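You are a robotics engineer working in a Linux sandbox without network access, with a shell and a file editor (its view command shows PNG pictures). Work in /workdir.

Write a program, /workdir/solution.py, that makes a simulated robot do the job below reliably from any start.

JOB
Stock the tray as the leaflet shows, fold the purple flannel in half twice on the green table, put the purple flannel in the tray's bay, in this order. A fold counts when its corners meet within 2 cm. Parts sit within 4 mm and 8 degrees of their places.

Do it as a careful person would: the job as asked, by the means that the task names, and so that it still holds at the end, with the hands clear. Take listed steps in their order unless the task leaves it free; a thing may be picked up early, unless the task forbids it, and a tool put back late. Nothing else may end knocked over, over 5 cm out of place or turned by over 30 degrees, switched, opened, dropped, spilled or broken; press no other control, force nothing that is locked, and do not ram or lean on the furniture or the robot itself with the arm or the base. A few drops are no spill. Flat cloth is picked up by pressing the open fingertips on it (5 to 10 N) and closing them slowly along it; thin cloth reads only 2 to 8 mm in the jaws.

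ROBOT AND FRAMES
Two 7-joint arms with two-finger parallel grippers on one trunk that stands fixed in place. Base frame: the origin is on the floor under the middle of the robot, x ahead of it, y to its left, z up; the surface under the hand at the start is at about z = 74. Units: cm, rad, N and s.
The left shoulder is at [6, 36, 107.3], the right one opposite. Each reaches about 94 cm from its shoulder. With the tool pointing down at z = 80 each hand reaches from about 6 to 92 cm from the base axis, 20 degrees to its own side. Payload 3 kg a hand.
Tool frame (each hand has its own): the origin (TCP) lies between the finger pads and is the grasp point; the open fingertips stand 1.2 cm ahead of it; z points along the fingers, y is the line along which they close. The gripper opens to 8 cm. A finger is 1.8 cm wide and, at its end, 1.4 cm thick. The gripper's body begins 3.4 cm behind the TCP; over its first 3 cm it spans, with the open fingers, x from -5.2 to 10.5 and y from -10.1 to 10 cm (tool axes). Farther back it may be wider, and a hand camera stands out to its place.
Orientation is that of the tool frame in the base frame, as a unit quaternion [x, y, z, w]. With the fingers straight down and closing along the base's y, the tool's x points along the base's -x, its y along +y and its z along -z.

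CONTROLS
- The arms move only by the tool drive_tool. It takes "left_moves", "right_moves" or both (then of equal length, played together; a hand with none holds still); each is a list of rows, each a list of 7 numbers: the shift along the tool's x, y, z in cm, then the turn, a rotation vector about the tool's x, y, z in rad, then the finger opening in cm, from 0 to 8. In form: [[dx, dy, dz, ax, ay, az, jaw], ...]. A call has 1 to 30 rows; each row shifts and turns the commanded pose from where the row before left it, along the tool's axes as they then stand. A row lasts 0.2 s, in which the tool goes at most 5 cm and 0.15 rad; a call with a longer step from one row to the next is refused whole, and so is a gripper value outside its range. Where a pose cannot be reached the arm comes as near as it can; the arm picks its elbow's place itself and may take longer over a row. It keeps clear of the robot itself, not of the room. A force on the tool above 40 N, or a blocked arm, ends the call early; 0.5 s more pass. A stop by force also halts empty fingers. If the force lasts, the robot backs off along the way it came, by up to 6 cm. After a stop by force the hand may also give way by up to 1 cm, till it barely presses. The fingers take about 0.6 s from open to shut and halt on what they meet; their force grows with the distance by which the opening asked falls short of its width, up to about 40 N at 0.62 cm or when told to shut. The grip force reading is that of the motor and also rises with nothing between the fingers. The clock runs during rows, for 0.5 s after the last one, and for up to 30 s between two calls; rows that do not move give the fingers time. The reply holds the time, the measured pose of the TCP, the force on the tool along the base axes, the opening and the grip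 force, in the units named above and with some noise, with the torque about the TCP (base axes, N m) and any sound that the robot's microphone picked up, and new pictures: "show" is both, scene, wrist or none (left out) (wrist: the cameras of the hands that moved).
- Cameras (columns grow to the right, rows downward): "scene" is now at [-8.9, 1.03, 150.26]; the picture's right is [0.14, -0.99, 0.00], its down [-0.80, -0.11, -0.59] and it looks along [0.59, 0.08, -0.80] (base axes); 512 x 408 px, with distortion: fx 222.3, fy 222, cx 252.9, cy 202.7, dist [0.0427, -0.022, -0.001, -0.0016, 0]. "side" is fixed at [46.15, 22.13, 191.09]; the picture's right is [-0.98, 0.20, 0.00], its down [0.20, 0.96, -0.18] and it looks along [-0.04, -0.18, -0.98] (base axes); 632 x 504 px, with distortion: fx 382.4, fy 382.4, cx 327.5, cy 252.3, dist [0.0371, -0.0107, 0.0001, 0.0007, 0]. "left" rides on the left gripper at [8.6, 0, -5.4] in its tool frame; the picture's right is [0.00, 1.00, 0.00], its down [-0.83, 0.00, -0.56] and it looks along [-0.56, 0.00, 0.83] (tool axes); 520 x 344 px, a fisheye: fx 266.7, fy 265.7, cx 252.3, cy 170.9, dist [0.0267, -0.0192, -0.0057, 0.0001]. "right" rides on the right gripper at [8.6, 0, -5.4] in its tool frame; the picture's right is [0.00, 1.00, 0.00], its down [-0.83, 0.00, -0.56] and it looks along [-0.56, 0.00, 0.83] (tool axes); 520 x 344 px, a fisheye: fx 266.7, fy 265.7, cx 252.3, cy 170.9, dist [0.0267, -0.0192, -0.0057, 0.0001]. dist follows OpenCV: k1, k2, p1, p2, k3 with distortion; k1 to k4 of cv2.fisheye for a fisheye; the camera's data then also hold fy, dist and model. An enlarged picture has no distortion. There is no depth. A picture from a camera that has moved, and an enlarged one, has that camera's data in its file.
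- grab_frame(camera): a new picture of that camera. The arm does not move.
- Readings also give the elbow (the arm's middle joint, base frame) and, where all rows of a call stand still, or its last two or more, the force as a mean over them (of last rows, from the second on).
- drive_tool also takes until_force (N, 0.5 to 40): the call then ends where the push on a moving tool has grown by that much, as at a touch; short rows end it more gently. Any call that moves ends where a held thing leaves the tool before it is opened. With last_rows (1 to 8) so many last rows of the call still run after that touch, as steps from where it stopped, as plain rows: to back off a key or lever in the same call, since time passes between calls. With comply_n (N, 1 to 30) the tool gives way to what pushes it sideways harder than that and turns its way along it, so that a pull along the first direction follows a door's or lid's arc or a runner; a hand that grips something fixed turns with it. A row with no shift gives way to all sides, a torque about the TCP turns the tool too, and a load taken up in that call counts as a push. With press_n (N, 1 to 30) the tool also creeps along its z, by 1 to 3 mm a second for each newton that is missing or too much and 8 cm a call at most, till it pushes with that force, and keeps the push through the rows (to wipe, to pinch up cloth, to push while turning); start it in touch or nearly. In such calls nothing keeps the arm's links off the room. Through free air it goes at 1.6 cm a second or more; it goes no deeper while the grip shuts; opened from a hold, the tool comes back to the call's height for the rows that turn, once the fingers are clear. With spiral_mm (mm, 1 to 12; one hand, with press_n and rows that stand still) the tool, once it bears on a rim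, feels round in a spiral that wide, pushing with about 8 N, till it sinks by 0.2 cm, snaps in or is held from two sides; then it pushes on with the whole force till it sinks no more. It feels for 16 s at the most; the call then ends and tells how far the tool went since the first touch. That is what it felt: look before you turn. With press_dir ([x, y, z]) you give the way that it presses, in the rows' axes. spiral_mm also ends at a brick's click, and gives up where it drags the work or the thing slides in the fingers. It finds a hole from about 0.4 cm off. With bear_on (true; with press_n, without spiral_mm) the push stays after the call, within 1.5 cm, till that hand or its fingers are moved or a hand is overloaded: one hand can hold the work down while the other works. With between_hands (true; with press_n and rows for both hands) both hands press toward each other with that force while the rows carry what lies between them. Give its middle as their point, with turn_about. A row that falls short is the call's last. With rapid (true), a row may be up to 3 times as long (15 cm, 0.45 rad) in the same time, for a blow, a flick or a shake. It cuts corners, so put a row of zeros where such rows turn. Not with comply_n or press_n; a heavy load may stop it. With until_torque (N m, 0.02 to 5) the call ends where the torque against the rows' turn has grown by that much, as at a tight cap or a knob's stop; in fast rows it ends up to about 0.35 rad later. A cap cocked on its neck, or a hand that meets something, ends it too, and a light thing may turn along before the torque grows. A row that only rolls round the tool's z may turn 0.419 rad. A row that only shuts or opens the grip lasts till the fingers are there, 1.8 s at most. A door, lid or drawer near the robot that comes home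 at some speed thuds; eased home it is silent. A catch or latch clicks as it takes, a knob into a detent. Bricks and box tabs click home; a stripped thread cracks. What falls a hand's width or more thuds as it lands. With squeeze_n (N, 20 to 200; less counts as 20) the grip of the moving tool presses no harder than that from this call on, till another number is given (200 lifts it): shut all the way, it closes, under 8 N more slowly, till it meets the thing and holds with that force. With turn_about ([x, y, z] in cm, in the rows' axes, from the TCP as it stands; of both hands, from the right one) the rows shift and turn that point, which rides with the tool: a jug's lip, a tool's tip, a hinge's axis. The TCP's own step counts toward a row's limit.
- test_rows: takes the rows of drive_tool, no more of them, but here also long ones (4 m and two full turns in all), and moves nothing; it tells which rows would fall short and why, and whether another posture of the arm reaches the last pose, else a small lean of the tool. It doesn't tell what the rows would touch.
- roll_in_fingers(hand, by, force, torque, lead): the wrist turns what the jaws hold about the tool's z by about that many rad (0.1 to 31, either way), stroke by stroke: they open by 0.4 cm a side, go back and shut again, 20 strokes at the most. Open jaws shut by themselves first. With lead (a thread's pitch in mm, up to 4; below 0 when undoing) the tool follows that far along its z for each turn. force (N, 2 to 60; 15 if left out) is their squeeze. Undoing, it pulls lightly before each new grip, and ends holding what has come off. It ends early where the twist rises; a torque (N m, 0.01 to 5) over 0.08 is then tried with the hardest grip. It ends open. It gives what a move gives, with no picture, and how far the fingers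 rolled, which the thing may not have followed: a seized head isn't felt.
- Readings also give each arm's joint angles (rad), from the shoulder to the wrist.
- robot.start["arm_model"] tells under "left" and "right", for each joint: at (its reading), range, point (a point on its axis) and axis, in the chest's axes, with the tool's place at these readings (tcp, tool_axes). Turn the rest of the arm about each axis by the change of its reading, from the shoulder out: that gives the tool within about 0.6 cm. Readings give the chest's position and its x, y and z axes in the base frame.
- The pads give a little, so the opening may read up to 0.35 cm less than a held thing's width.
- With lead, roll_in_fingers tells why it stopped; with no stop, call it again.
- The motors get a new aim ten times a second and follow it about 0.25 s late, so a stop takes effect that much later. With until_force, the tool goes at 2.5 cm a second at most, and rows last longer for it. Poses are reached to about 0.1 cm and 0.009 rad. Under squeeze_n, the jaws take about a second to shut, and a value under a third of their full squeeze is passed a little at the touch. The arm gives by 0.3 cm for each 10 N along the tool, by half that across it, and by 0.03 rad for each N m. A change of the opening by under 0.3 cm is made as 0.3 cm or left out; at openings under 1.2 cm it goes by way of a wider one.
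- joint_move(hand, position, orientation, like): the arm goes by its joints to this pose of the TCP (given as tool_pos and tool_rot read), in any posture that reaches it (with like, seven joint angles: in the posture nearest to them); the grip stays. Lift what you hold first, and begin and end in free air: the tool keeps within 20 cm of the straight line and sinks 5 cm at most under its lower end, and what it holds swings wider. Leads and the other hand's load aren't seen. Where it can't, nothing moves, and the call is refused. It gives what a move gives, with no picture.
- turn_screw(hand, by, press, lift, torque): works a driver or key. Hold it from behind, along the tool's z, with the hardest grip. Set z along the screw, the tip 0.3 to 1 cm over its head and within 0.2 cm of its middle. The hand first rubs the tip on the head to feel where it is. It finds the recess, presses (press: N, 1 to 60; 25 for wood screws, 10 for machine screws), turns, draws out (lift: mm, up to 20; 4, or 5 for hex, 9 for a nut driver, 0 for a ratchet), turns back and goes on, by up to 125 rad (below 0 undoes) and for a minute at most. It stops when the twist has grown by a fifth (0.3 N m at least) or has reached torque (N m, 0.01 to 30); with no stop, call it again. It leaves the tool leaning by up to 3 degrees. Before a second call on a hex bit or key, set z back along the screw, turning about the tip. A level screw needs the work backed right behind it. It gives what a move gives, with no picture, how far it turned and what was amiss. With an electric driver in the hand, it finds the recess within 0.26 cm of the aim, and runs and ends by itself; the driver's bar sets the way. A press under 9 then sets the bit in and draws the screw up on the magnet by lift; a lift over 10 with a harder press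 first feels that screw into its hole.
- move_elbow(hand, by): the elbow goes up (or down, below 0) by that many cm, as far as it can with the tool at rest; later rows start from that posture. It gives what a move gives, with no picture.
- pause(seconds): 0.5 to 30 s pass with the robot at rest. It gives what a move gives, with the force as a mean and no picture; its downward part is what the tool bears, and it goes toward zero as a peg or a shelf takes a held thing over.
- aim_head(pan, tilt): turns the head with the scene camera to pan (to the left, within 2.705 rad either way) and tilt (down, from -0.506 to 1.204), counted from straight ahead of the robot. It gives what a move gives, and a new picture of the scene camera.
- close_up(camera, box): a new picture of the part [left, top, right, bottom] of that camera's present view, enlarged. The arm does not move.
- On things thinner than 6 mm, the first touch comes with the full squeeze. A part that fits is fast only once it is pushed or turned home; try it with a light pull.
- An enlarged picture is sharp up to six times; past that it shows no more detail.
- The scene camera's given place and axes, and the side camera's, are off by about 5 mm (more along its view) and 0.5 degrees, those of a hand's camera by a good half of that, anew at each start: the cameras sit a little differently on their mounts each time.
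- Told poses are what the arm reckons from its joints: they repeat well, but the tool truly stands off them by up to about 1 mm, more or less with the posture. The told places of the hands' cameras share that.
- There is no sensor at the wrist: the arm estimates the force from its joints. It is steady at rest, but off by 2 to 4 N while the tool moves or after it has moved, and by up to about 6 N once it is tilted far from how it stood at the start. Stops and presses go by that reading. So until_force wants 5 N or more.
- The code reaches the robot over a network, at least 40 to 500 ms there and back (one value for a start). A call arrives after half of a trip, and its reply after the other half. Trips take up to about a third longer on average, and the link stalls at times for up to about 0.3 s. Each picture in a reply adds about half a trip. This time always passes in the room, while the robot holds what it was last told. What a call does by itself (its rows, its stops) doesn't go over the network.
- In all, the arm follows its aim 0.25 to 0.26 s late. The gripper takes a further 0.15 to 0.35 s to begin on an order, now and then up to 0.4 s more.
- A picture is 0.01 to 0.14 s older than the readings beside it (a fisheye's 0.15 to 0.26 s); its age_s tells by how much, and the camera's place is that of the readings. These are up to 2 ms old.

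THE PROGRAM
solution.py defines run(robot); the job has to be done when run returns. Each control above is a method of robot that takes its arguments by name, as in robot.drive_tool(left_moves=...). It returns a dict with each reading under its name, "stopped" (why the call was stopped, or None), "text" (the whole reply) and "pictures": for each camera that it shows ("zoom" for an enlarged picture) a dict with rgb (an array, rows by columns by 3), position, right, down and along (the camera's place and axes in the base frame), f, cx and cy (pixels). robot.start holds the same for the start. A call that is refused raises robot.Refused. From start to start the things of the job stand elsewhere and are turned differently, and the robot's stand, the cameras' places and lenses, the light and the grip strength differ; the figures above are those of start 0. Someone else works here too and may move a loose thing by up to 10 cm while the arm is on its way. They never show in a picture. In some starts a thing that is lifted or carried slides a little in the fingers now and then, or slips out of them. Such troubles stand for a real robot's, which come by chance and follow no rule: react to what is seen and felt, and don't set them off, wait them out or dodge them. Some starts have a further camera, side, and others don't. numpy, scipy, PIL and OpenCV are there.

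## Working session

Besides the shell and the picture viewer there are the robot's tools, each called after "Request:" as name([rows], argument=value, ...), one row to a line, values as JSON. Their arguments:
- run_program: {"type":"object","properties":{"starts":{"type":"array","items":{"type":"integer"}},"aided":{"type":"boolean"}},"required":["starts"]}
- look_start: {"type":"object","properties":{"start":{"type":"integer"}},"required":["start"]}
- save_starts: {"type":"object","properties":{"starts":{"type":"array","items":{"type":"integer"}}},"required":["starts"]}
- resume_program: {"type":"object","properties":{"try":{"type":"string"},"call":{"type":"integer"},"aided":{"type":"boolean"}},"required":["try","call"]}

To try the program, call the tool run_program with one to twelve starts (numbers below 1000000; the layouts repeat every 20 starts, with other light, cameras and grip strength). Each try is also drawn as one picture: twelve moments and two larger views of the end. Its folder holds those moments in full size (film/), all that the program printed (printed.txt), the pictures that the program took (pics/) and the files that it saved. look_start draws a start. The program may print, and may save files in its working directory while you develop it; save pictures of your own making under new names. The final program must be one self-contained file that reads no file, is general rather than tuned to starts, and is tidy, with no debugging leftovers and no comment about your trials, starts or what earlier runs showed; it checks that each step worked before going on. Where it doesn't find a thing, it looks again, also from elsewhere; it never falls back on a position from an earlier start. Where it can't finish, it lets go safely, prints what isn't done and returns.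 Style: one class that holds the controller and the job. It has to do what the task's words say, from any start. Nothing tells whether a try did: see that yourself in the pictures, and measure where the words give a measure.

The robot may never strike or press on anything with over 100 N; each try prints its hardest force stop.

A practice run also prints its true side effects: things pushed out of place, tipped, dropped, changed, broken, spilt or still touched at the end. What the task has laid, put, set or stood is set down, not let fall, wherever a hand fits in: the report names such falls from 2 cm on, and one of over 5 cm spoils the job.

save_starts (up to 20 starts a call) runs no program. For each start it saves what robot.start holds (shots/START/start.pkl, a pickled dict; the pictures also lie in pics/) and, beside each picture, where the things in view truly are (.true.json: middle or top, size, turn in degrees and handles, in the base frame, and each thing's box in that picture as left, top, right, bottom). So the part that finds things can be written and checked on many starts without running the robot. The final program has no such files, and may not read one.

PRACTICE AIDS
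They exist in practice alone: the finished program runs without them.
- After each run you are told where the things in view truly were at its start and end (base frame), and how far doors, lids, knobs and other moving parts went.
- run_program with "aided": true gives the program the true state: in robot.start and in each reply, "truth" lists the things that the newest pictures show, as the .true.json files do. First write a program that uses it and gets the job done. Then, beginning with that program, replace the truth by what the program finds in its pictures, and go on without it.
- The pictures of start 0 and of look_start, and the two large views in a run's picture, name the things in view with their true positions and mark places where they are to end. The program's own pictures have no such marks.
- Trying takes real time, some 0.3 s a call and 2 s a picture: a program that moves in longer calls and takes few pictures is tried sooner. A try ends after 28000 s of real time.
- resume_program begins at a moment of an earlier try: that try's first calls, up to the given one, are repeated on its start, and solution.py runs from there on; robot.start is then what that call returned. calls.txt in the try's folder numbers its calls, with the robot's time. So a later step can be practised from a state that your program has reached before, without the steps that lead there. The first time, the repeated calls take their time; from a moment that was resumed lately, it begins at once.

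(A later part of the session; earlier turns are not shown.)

```bash
cd /workdir; wc -l src/*; cat src/c_job.py
```

```text
   118 src/a2_cloth.py
   580 src/a_vision.py
   101 src/b_plan.py
   739 src/c_job.py
   411 src/d_cloth.py
    36 src/e_main.py
    43 src/z_debug.py
  2028 total


# ---------------------------------------------------------------- the controller and the job

class WelcomeTrayJob:
    """Moves both arms, keeps track of what the cameras have shown, and does the job step by step."""

    def __init__(self, robot):
        self.robot = robot
        self.reading = robot.start
        self.jaw = dict.fromkeys(SHOULDERS, 8.0)
        self.mounts = {camera: np.zeros(6) for camera in ('scene', 'left', 'right')}
        self.scene = self.tray = self.leaflet = self.order = None
        self.parts = {}
        self.votes = {}
        self.not_at = {name: [] for name in SHAPES}
        self.tries = dict.fromkeys(SHAPES, 0)
        self.stocked = set()
        self.spare_spots = []
        self.front = self.right = self.flannel = None
        self.dragged = SimpleNamespace(tip=np.zeros(2), inward=np.zeros(2))
        self.area = self.idle = self.carries = 0
        self.laid = self.brought = False
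        self.random = np.random.default_rng(0)
        self.folds = 0
        self.fold_yaw = 0

    # ------------------------------------------------------------ moving

    def tool(self, hand):
        X = pose(self.reading[hand + '_tool_pos'])
        X[:3, :3] = Rotation.from_quat(self.reading[hand + '_tool_rot']).as_matrix()
        return X

    def gap(self, hand):
        return self.reading[hand + '_finger_gap']

    def rows(self, paths, step, turn=8.2):
        """Rows for paths given as {hand: [(pose, opening), ...]}, all of one length; notes the last openings."""
        now = {hand: self.tool(hand) for hand in paths}
        rows = {hand: [] for hand in paths}
        for stage in zip(*paths.values()):
            ways = [apart(now[hand], X) for hand, (X, _) in zip(paths, stage)]
            count = int(max(max(far / step, angle / turn) for far, angle in ways)) + 1
            for hand, (X, opening) in zip(paths, stage):
                self.jaw[hand] = opening = float(np.clip(opening, 0, 8))
                shift = now[hand][:3, :3].T @ (X[:3, 3] - now[hand][:3, 3]) / count
                spin = Rotation.from_matrix(now[hand][:3, :3].T @ X[:3, :3]).as_rotvec() / count
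                rows[hand] += [[*Rotation.from_rotvec(-i * spin).apply(shift), *spin, opening] for i in range(count)]
                now[hand] = X
        return {hand: np.array(rows[hand]).tolist() for hand in rows}

    def drive(self, paths, step=4.5, rest=1, **options):
        """Plays the paths; tells whether all hands got to their ends without a stop."""
        rows = self.rows(paths, step)
        way = max(apart(self.tool(hand), path[-1][0])[0] for hand, path in paths.items())
        for hand in paths:
            rows[hand] += [[0.0] * 6 + [self.jaw[hand]]] * rest
        for first in range(0, len(rows[hand]), 30):
            self.reading = self.robot.drive_tool(
                **{hand + '_moves': rows[hand][first:first + 30] for hand in rows}, **options)
            if self.reading['stopped']:
                if 'as was asked' not in self.reading['stopped']: log('  STOP', self.reading['stopped'][:110])  #DBG
                return False
        misses = np.array([apart(self.tool(hand), path[-1][0]) for hand, path in paths.items()])
        if not (misses < (0.6 + 0.02 * way, 4)).all(): log('  SHORT', misses.ravel(), [p[-1][0][:3, 3] for p in paths.values()])  #DBG
        return bool((misses < (0.6 + 0.02 * way, 4)).all())

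    def move(self, hand, poses, opening=None, **options):
        opening = self.jaw[hand] if opening is None else opening
        return self.drive({hand: [(X, opening) for X in poses]}, **options)

    def grip(self, hand, opening):
        self.jaw[hand] = opening
        self.reading = self.robot.drive_tool(**{hand + '_moves': [[0.0] * 6 + [opening]] * 2})

    def way_to(self, hand, end):
        """A route on which the hand passes over all the things."""
        start = self.tool(hand)
        body = corners_of(hand_boxes(np.eye(4), 8))
        height = OVER_PARTS - min((body @ X[2, :3]).min() for X in route(hand, start, end, 0))
        for extra in (0, 5, 10, 15, 20):
            poses = route(hand, start, end, height + extra)
            if self.leaflet is None or min(box_distance(box, apply(self.leaflet, LEAFLET_SKIN)).min()
                                           for X in poses[:-1] for box in hand_boxes(X, 8)[-3:]) > 1:
                break
        return poses

    def travel(self, hand, end, opening=None):
        poses = self.way_to(hand, end)
        opening = self.jaw[hand] if opening is None else opening
        if self.drive({hand: [(poses[0], self.jaw[hand])] + [(X, opening) for X in poses[1:]]}, rest=2):
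            return True
        if self.reading['stopped']:
            return False
        self.untangle(hand, poses[-2])
        return self.move(hand, [end], opening, rest=2)

    def carry(self, shape, held, end):
        """Brings the part in the left hand to the end pose, a little above whatever lies under its way."""
        obstacles, poses = self.obstacles(), route('left', self.tool('left'), end @ inv(held), 0)
        floor = TABLE + 2 if len(self.parts) == len(SHAPES) - 1 else OVER_PARTS
        heights = []
        for X in poses[:-1]:
            boxes = hand_boxes(X, self.gap('left')) + [(X @ held, shape.low, shape.high)]
            near = np.vstack([obstacles[norm(obstacles[:, :2] - X[:2, 3], axis=1) < 26], (0, 0, 0)])
            lifts = floor - corners_of(boxes)[:, 2].min() + np.arange(14)
            heights.append(X[2, 3] + next((lift for lift in lifts if min(
                box_distance(box, near - lift * UP).min() for box in boxes) > 1.6), lifts[-1]))
        heights = np.maximum(maximum_filter1d(heights, 3), [self.tool('left')[2, 3]] + [0] * (len(heights) - 1))
        over = [raised(X, z - X[2, 3]) for X, z in zip(poses, heights)]
        if not self.move('left', over + poses[-1:], step=3.5, rest=2) and not self.reading['stopped']:
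            self.move('left', [raised(self.tool('left'), 15)])
            self.untangle('left', raised(poses[-1], 15))
            self.move('left', poses[-1:], rest=2)

    def untangle(self, hand, X):
        """Goes by the joints to a pose in free air that the rows didn't reach, with the elbow up."""
        side = np.sign(SHOULDERS[hand][1])
        azimuth, roll = np.radians([heading(X[:3, 3] - SHOULDERS[hand]), wrist_roll(hand, X)])
        like = [-side * azimuth, 0.3, 0, 2, 0, 1.2, side * roll]
        log('  untangle', hand, self.reading[hand + '_joint angles'], np.round(like, 2))  #DBG
        try:
            self.reading = self.robot.joint_move(hand=hand, position=X[:3, 3].tolist(), like=list(map(float, like)),
                                                 orientation=Rotation.from_matrix(X[:3, :3]).as_quat().tolist())
        except self.robot.Refused:
            pass

    def raise_elbow(self, hand):
        """Brings the elbow, which drifts aside over many moves, back over the arm."""
        if abs(self.reading[hand + '_joint angles'][2]) > 0.5:
            before = self.reading[hand + '_joint angles'], self.reading[hand + '_elbow']  #DBG
            self.reading = self.robot.move_elbow(hand=hand, by=30)
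            log('  elbow', hand, *before, self.reading[hand + '_joint angles'], self.reading[hand + '_elbow'])  #DBG
        if abs(self.reading[hand + '_joint angles'][2]) > 0.8:
            self.untangle(hand, self.tool(hand))

    def park(self, *hands):
        for hand in hands or SHOULDERS:
            if apart(self.tool(hand), PARKED[hand])[0] > 2:
                self.travel(hand, PARKED[hand], 8)

    # ------------------------------------------------------------ looking

    def view_of(self, camera, picture):
        boxes = [box for hand in SHOULDERS
                 for box in hand_boxes(self.tool(hand), self.gap(hand))[:7 if hand == camera else None]]
        if self.leaflet is not None:
            boxes.append((self.leaflet @ FACE, (-1.5, -FACE_HALF - 2, -2), (6, FACE_HALF + 2, FACE_HEIGHT + 1.5)))
        return make_view(picture, self.mounts[camera], boxes)

    def look(self, camera):
        reply = self.robot.grab_frame(camera=camera)
        note(self, reply)  #DBG
        return self.view_of(camera, reply['pictures'][camera])

    def look_closer(self, camera, view, points):
        """An enlarged picture of the part of the camera's present view that holds the points."""
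        pixels = project(view, points)
        size = np.array(view.rgb.shape[1::-1])
        half = np.clip((np.ptp(pixels, axis=0) / size).max() / 2, 0.09, 0.5) * size
        centre = np.clip((pixels.min(0) + pixels.max(0)) / 2, half, size - half)
        reply = self.robot.close_up(camera=camera, box=[int(edge) for edge in (*(centre - half), *(centre + half))])
        return self.view_of(camera, reply['pictures']['zoom'])

    def viewpoint(self, target, yaw, distance, pitch=0, above=0):
        """The pose from which a hand's camera has the target at that distance and angle above its axis."""
        X = hand_pose((0, 0, 0), yaw, pitch * bearing(yaw))
        across, ahead = distance * bearing(124 - above)
        return pose(target - apply(X, EYE + (across, 0, ahead))) @ X

    def look_down(self, hand, target, distance, turn=0, above=0):
        """Views the target as steeply as the hand's reach allows."""
        yaw = heading(target - SHOULDERS[hand]) + turn
        poses = [self.viewpoint(target, yaw, distance, pitch, above) for pitch in (-22, -12, 0, 12)]
        self.travel(hand, max(poses, key=lambda X: min(reach_margin(hand, X), 1.5)), 8)
        return self.look(hand)

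    def obstacles(self, *but):
        """Points all over the things on the table."""
        return np.vstack([apply(self.leaflet, LEAFLET_SKIN), apply(self.tray, TRAY_SKIN)]
                         + [apply(X, SHAPES[name].skin) for name, X in self.parts.items() if name not in but])

    def part_boxes(self, but=None):
        """What may hide the given part or, without one, the tray."""
        boxes = [(X, SHAPES[name].low, SHAPES[name].high) for name, X in self.parts.items() if name != but]
        return boxes + [(self.tray, *block) for block in TRAY_BLOCKS if but]

    def ground(self, name, xy):
        """The height of what a part with its middle over xy rests on."""
        x, y, _ = apply(inv(self.tray), at(xy, 0))
        if abs(x) > 11 or abs(y) > 18:
            return TABLE
        if name == 'soap' and 'dish' in self.parts and norm(xy[:2] - self.parts['dish'][:2, 3]) < 1.5:
            return self.parts['dish'][2, 3] + 0.5
        sockets = HOLES if name in BOTTLES else [TUMBLER_HOLE] if name == 'tumbler' else [RECESS]
        if y < 3 or norm(np.array(sockets) - (x, y), axis=1).min() < 0.6:
            return TABLE + FLOOR
        return TABLE + (1.4 if x < 0 and y < 12.4 else DECK)

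    def survey(self):
        """Finds the tray, the leaflet and the parts with the head's camera, turning it until they show."""
        self.park()
        for pan, tilt in ((0.1, 0.88), (0.35, 0.8), (-0.2, 0.8), (0.1, 0.65)):
            self.reading = self.robot.aim_head(pan=pan, tilt=tilt)
            self.scene = self.look('scene')
            tray = find_tray(self.scene)
            if self.order is None:
                self.leaflet = None
                self.scene = self.view_of('scene', self.scene.picture)
                leaflet = find_leaflet(self.scene)
                if leaflet is not None:
                    rim = apply(leaflet, FACE_CORNERS * (1, 1.1, 1.05))
                    self.order = read_leaflet(self.look_closer('scene', self.scene, rim), leaflet)
                    self.leaflet = leaflet
                    self.scene = self.view_of('scene', self.scene.picture)
            if tray is not None and self.order is not None:
                if self.tray is None or apart(tray, self.tray)[0] > 1.5:
                    self.move_tray(tray)
                return
        raise LookupError('the tray or the leaflet was not found')

    def survey_parts(self):
        """Looks over the whole table in enlarged pictures for the parts that aren't in their places yet."""
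        self.survey()
        centres = [self.tray[:3, 3] + (-8, y, 0) for y in (27, -5, -37)]
        views = [self.look_closer('scene', self.scene, centre + grid((-19, 16), (-19, 19), [0]).reshape(-1, 3))
                 for centre in centres]
        for name in set(SHAPES) - self.stocked:
            found = [self.match(view, name, xy) for view, centre in zip(views, centres)
                     for xy in colour_spots(view, name, centre, (34, 28))
                     if self.on_table(xy) and all(norm(xy - other) > 3 for other in self.not_at[name])]
            merit, X = max(found, key=lambda match: match[0] - 0.15 * (match[1][2, 3] > TABLE + 0.3), default=(0, None))
            self.parts.pop(name, None)
            self.votes.pop(name, None)
            if merit > 0.5:
                self.parts[name] = X
                log('survey', name, '%.2f' % merit, err(name, X))  #DBG
        around = np.vstack([disc(radius, TABLE) for radius in (1.5, 4)])
        spots = apply(self.tray, at(grid((-19, -10, 0), np.arange(-37, 38, 9.0)).reshape(-1, 2), 0))
        self.spare_spots = [spot for spot in spots if share(self.scene, 'table', around + at(spot, 0)).mean() > 0.8]

    def on_table(self, xy):
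        """Whether the table or the tray shows on nearly all sides of the place."""
        around = at(xy, 0) + np.stack([disc(radius, TABLE) for radius in (2.5, 4, 5.5, 7)])
        ground = sum(share(self.scene, colour, around) for colour in ('table', 'wood', 'flannel'))
        return (ground.max(0) > 0.5).mean() > 0.55

    def match(self, view, name, xy):
        """The merit and the pose of the part if it stands, lies or leans near xy."""
        close = view.picture.get('model') == 'fisheye'
        boxes, z = self.part_boxes(name) if close else (), self.ground(name, xy)
        merit, X = match_part(view, name, xy, z, False, boxes)
        if merit < 0.78 and name != 'dish':
            fallen = match_part(view, name, xy, z, True, boxes)
            if fallen[0] > merit + (0.15 if name == 'soap' else 0.05):
                merit, X = fallen
        if close and 0.4 < merit < 0.88 and not SHAPES[name].round and self.touches_tray(name, X):
            perched = match_part(view, name, xy, TABLE + WALL, False, boxes)
            merit, X = perched if perched[0] > max(merit + 0.05, 0.8) else (merit, X)
        if close and 0.4 < merit < 0.85 and self.touches_tray(name, X):
            low = min(self.ground(name, xy + 2.5 * bearing(way)) for way in range(0, 360, 90))
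            leaning = match_leaning(view, name, X, low, boxes)
            if leaning[0] > max(merit + 0.07, 0.75) and tilt_of(leaning[1]) > UPRIGHT + 2:
                return leaning
< truncated lines 275-478 >
... left hand from above the table."""
        self.survey_parts()
        for x, y in itertools.product((-16, 4), (28, 6, -16, -38)):
            if name not in self.parts:
                self.sight(name, self.look_down('left', self.tray[:3, 3] + (x, y, 0), 34))
        return name in self.parts

    def approach(self, name, aside):
        """Hovers over the part and looks until its pose holds still; returns the plan for it."""
        turns = [-50, 0]
        for attempt in range(8):
            if name not in self.parts and not self.search_for(name):
                return None
            if name in BOTTLES and name not in self.votes and tilt_of(self.parts[name]) < UPRIGHT:
                place = self.parts[name][:3, 3]
                self.parts[name] = standing(place, heading(SHOULDERS['left'] - place), place[2])
            before, plan = self.parts[name], self.plan(name, aside)
            if plan is not None:
                log('  plan', 'cost %.1f pitch %d' % (plan.cost, plan.grasp.pitch), 'yaw %.0f' % yaw_and_lean(before @ plan.grasp.pose)[0], 'spot %s tilt %.0f' % (plan.spot[:3, 3], tilt_of(plan.spot)) if plan.spot is not None else 'place yaw %.0f' % yaw_and_lean(self.release_pose(name, plan.turn) @ plan.grasp.pose)[0])  #DBG
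                self.travel('left', hand_at(before, plan.grasp) @ HOVER, plan.grasp.opening)
                view = self.look('left')
            elif turns:
                log('  no plan')  #DBG
                view = self.look_down('left', apply(before, SHAPES[name].middle), 26, turns.pop())
            else:
                return None
            if not self.sight(name, view):
                self.not_at[name] = self.not_at[name][-1:] + [apply(self.parts.pop(name), SHAPES[name].middle)[:2]]
                continue
            self.sight_neighbours(name, view)
            if (plan is not None and plan.spot is None and attempt in (1, 2) and name in self.votes
                    and 7 < label_turn(self.votes[name])[1] < 25):
                self.look_at_label(name, plan.grasp)
            elif plan is not None and (plan.spot is None or attempt > 0):
                X = hand_at(self.parts[name], plan.grasp)
                far, angle = apart(self.tool('left'), X @ HOVER)
                if (far < 1.5 and angle < 15 and (plan.spot is not None or tilt_of(self.parts[name]) < UPRIGHT)
                        and self.strain('left', X, plan.grasp.opening, self.obstacles(name)) < np.inf):
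                    return plan
        return None

    def look_at_label(self, name, grasp):
        """Looks from further round the bottle, where an edge of the label shows."""
        poses = [self.parts[name] @ pose(turn=(0, 0, turn)) @ grasp.pose @ HOVER for turn in (-35, 35)]
        self.travel('left', max(poses, key=lambda X: reach_margin('left', X)))
        self.sight(name, self.look('left'))

    def holds(self, grasp):
        return abs(self.gap('left') - grasp.width) < min(0.4, 0.65 * grasp.width)

    def pick(self, name, plan):
        """Lowers the open hand round the part, sees that it rests as planned, and shuts the jaws."""
        grasp, before = plan.grasp, self.parts[name]
        X = hand_at(before, grasp)
        self.move('left', [X @ pose((0, 0, -5.5))], rest=0)
        if self.move('left', [X], step=1, until_force=9):
            view = self.look('left')
            merit, found = self.in_hand(name, view, inv(X) @ before)
            turn = doubt = 0
            if merit > 0.45 and name in self.votes and plan.spot is None:
                self.votes[name] /= 2
                place = at((self.tool('left') @ found)[:2, 3], before[2, 3])
                self.parts[name] = self.turn_by_label(name, view, pose(place))
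                turn, doubt = heading((inv(before) @ self.parts[name])[:2, 0]), label_turn(self.votes[name])[1]
                log('  label turn %.0f doubt %.0f' % (turn, doubt), err(name, self.parts[name]))  #DBG
            if merit > 0.45 and (abs(turn) < 18 and doubt < 12 or self.tries[name] > 2) or self.tries[name] > 3:
                self.grip('left', 0)
                log('  grip', self.gap('left'), self.reading['left_grip_force'])  #DBG
                if self.holds(grasp):
                    plan.held = inv(grasp.pose) @ pose(turn=(0, 0, turn))
                    return True
                self.grip('left', grasp.opening)
        self.move('left', [X @ HOVER])
        return False

    def in_hand(self, name, view, held):
        """How the part sits between the fingers, as a pose in the tool's frame, and the merit of that find."""
        shape, tool = SHAPES[name], self.tool('left')
        lines, boxes = part_lines(shape, name in self.votes), self.part_boxes(name)
        poses = [tool @ pose(turn=(0, pitch, 0)) @ held for pitch in span(20, 4)]
        shifts = grid(span(0.75, 0.15), [0], np.arange(-0.6, 2, 0.15)).reshape(-1, 3) @ tool[:3, :3].T
        merit, X = search(view, lines, poses, shifts, name, shape.middle, boxes)
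        fits = []
        for start in (held, inv(tool) @ X):
            def place(x):
                return tool @ pose(x[:3], x[3:]) @ start

            spread = 0.2, 0.1, 0.3, 0.3, 2, 4 if shape.round else 0.5
            x, support = fit_edges([view], lines, place, spread, (6, 4, 3, 2), boxes)
            fits.append((support, inv(tool) @ place(x)))
        support, found = fits[1] if fits[1][0] > fits[0][0] + 0.08 else fits[0]
        log('  held %.2f %.2f %.2f' % (merit, fits[0][0], fits[1][0]), 'dev', dev(found, held), err(name, tool @ found)); dump(self, view, name, tool @ found)  #DBG
        return (merit + support) / 2, found

    def seat(self, name, plan):
        """The pose at which the part is let go, and how deep that lies under the rim that it has to pass."""
        if plan.spot is not None:
            return plan.spot, 0
        return self.release_pose(name, plan.turn), {'soap': 0, 'dish': 0.8}.get(name, DECK - FLOOR)

    def line_up(self, name, plan):
        """Carries the part over its seat and looks at both; tells whether it is still held."""
        shape = SHAPES[name]
        for _ in range(3):
            seat, depth = self.seat(name, plan)
            end = raised(seat, depth + 3)
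            if apart(self.tool('left') @ plan.held, end)[0] > 3:
                self.carry(shape, plan.held, end)
            else:
                self.move('left', [end @ inv(plan.held)], rest=2)
            if not self.holds(plan.grasp):
                log('  LOST', self.gap('left'))  #DBG
                return False
            view = self.look('left')
            merit, found = self.in_hand(name, view, plan.held)
            plan.held = found if merit > 0.5 else plan.held
            load = [(self.tool('left') @ plan.held, shape.low, shape.high)]
            if plan.spot is None and not self.sight_tray(view, load):
                self.move('left', [raised(self.tool('left'), 12)], rest=2)
                self.sight_tray(self.look('left'))
            if apart(self.tool('left') @ plan.held, raised(self.seat(name, plan)[0], depth + 3))[0] < 2:
                break
        return True

    def set_down(self, name, plan):
        """Lowers the part until it bears, a little aside where it meets a rim; tells whether it got to its seat."""
        self.parts.pop(name, None)
        for nudge in NUDGES:
            if not (self.line_up(name, plan) if nudge == (0, 0) else self.holds(plan.grasp)):
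                return False
            seat, depth = self.seat(name, plan)
            X = seat @ inv(plan.held)
            X = pose(X[:3, :3] @ at(nudge, 0) * (1, 1, 0)) @ X
            dished = name == 'soap' and plan.spot is None
            self.move('left', [raised(X, depth + 0.7)], step=2)
            self.move('left', [raised(X, 0 if dished else -0.35 if depth else -0.8)], step=0.25, until_force=6)
            above = self.tool('left')[2, 3] - X[2, 3]
            log('  down', nudge, 'above %.2f' % above, self.reading['left_ft_force'])  #DBG
            if above < 0.4 or depth == 0:
                self.parts[name] = self.goal(name) if dished else seat
                return self.holds(plan.grasp)
            self.move('left', [raised(self.tool('left'), 0.8)], step=1, rest=2)
        return False

    def let_go(self, width):
        self.grip('left', min(width + 1.1, 8))
        self.move('left', [self.tool('left') @ HOVER], step=2.5, rest=2)

    def slide(self, X, shift):
        """Presses the left hand's shut fingertips on what lies just under X and slides it by the level shift."""
        if self.travel('left', X @ HOVER, 0) and self.move('left', [X], step=1.5, until_force=8):
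            self.move('left', [self.tool('left')], rest=10, press_n=6)
            log('  slide', shift, 'down %.2f' % (X[2, 3] - self.tool('left')[2, 3]), self.reading['left_ft_force'])  #DBG
            self.move('left', [pose(at(shift, 0)) @ self.tool('left')], step=0.1 + norm(shift) / 10, rest=2, press_n=6)
        self.move('left', [self.tool('left') @ HOVER], step=2.5, rest=2)

    def centre_soap(self):
        """Slides the soap, which has some play in the dish, to the dish's middle."""
        for _ in range(3):
            shift = self.goal('soap')[:3, 3] - self.parts['soap'][:3, 3]
            if not 0.2 < norm(shift) < 1:
                return
            self.slide(pose(-shift) @ self.goal('soap') @ pose((0, 0.9, 4.2), (SOAP_LEAN, 0, 0))
                       @ hand_pose((0, 0, 0), 0), shift[:2])
            view = self.look_down('left', self.parts['soap'][:3, 3], 22)
            self.sight_tray(view)
            self.sight('soap', view)

    def in_place(self, name, label=True):
        """Whether the part, as last seen, sits in its place. From above, a label's turn shows only roughly."""
        offset = inv(self.goal(name)) @ self.parts[name]
        turn, doubt = wrap(heading(offset[:, 0]), 0, 180) * (not SHAPES[name].round), 0
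        if label and name in self.votes:
            turn, doubt = heading(offset[:, 0]), label_turn(self.votes[name])[1]
        log('  check', offset[:3, 3], 'turn %.1f doubt %.0f' % (turn, doubt))  #DBG
        return (norm(offset[:3, 3]) < (0.7 if name == 'soap' else 0.4) and (abs(turn) < 8 + doubt or doubt > 14)
                and tilt_of(offset) < UPRIGHT)

    def stock_part(self, name, aside=None):
        """One try at bringing the part to its place, or at least nearer to it."""
        self.tries[name] += 1
        plan = self.approach(name, aside)
        if plan is None and aside is None and name in self.parts and self.tries[name] > 1 and (
                self.tries[name] % 4 and self.draw_clear(name) or self.make_room(name)):
            plan = self.approach(name, aside)
        if plan is None or not self.pick(name, plan):
            return False
        if not self.set_down(name, plan) and self.holds(plan.grasp):
            plan.spot = self.spare_pose(name, plan.grasp)[1]
            if plan.spot is not None:
                self.set_down(name, plan)
        self.let_go(plan.grasp.width)
        self.votes.pop(name, None)
        if name in self.parts and (name == 'soap' or abs(plan.grasp.pitch) > 60):
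            view = self.look_down('left', self.parts[name][:3, 3], 22)
        else:
            view = self.look('left')
        if name in self.parts and plan.spot is None:
            self.sight_tray(view)
        if not self.sight(name, view):
            self.parts.pop(name, None)
            return False
        if name == 'soap':
            self.centre_soap()
        return self.in_place(name)

    def draw_clear(self, name):
        """Rolls or slides a part that lies too close to the tray for any grasp away from it; tells whether it did."""
        X, shape, obstacles = self.parts[name], SHAPES[name], self.obstacles(name)
        if shape.round and tilt_of(X) < 45 or not self.touches_tray(name, X, 2.5):
            return False
        middle, skin = apply(X, shape.middle)[:2], apply(X, shape.skin)
        offsets = middle - obstacles[:, :2]
        way = unit((offsets / (norm(offsets, axis=1, keepdims=True) + 2) ** 4).sum(0))
        shift, top = way * (1.8 if shape.round else 3.5), at(middle - 0.3 * way, skin[:, 2].max() + 1.1)
        poses = [hand_pose(top, heading(way) + turn, -lean * way) for lean in (0, 12, 24) for turn in (0, 180, 90, -90)]
        for Y in poses:
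            if all(self.strain('left', pose(at(shift * part, 0)) @ Y, 0, obstacles, 0.1) < np.inf for part in (0, 1)):
                self.slide(Y, shift)
                return True
        return False

    def make_room(self, name):
        """Sets aside the fewest parts that keep the hand from this one; tells whether there were any."""
        place = self.parts[name][:3, 3]
        near = [other for other, X in self.parts.items() if other != name and norm(X[:3, 3] - place) < 19]
        near.sort(key=lambda other: other in self.stocked)
        for blockers in (group for count in range(4) for group in itertools.combinations(near, count)):
            if self.picks(name, *blockers):
                for other in blockers:
                    log('  aside', other)  #DBG
                    self.stocked.discard(other)
                    self.stock_part(other, place)
                return bool(blockers)
        return False

    def set_up(self):
        """Finds the things and learns how the head's and the left hand's camera sit."""
        stations = ((-55, 22, 0), (0, 30, -15), (0, 18, 0), (55, 22, 0))
        for target in ((0, 11, DECK), (-3, 6, DECK)):
            self.survey()
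            if self.calibrate_hand('left', target, stations):
                break
        self.park()
        self.calibrate_head()
        self.survey_parts()

    def stock_tray(self):
        """Takes the leaflet's steps in their order, with several tries for each part."""
        while True:
            steps = [[name for name in step if name not in self.stocked and self.tries[name] < TRIES]
                     for step in (self.order, ['tumbler'], ['dish'], ['soap'] * ('dish' in self.stocked))]
            if not any(steps):
                return
            name = min(next(step for step in steps if step), key=self.tries.get)
            log(name, 't', self.reading['t'])  #DBG
            if self.stock_part(name):
                self.stocked.add(name)
                self.parts[name] = self.goal(name)

    def check_tray(self):
        """Looks at the stocked parts once more; one that two views show out of its place no longer counts."""
        doubted = set(self.stocked)
        for turn in (0, -45):
            if doubted:
                view = self.look_down('left', apply(self.tray, (0, 11, DECK)), 27, turn)
                self.sight_tray(view)
                doubted = {name for name in doubted if not (self.sight(name, view) and self.in_place(name, False))}
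        self.votes = {}
        self.stocked -= doubted
        self.parts.update({name: self.goal(name) for name in self.stocked})
```

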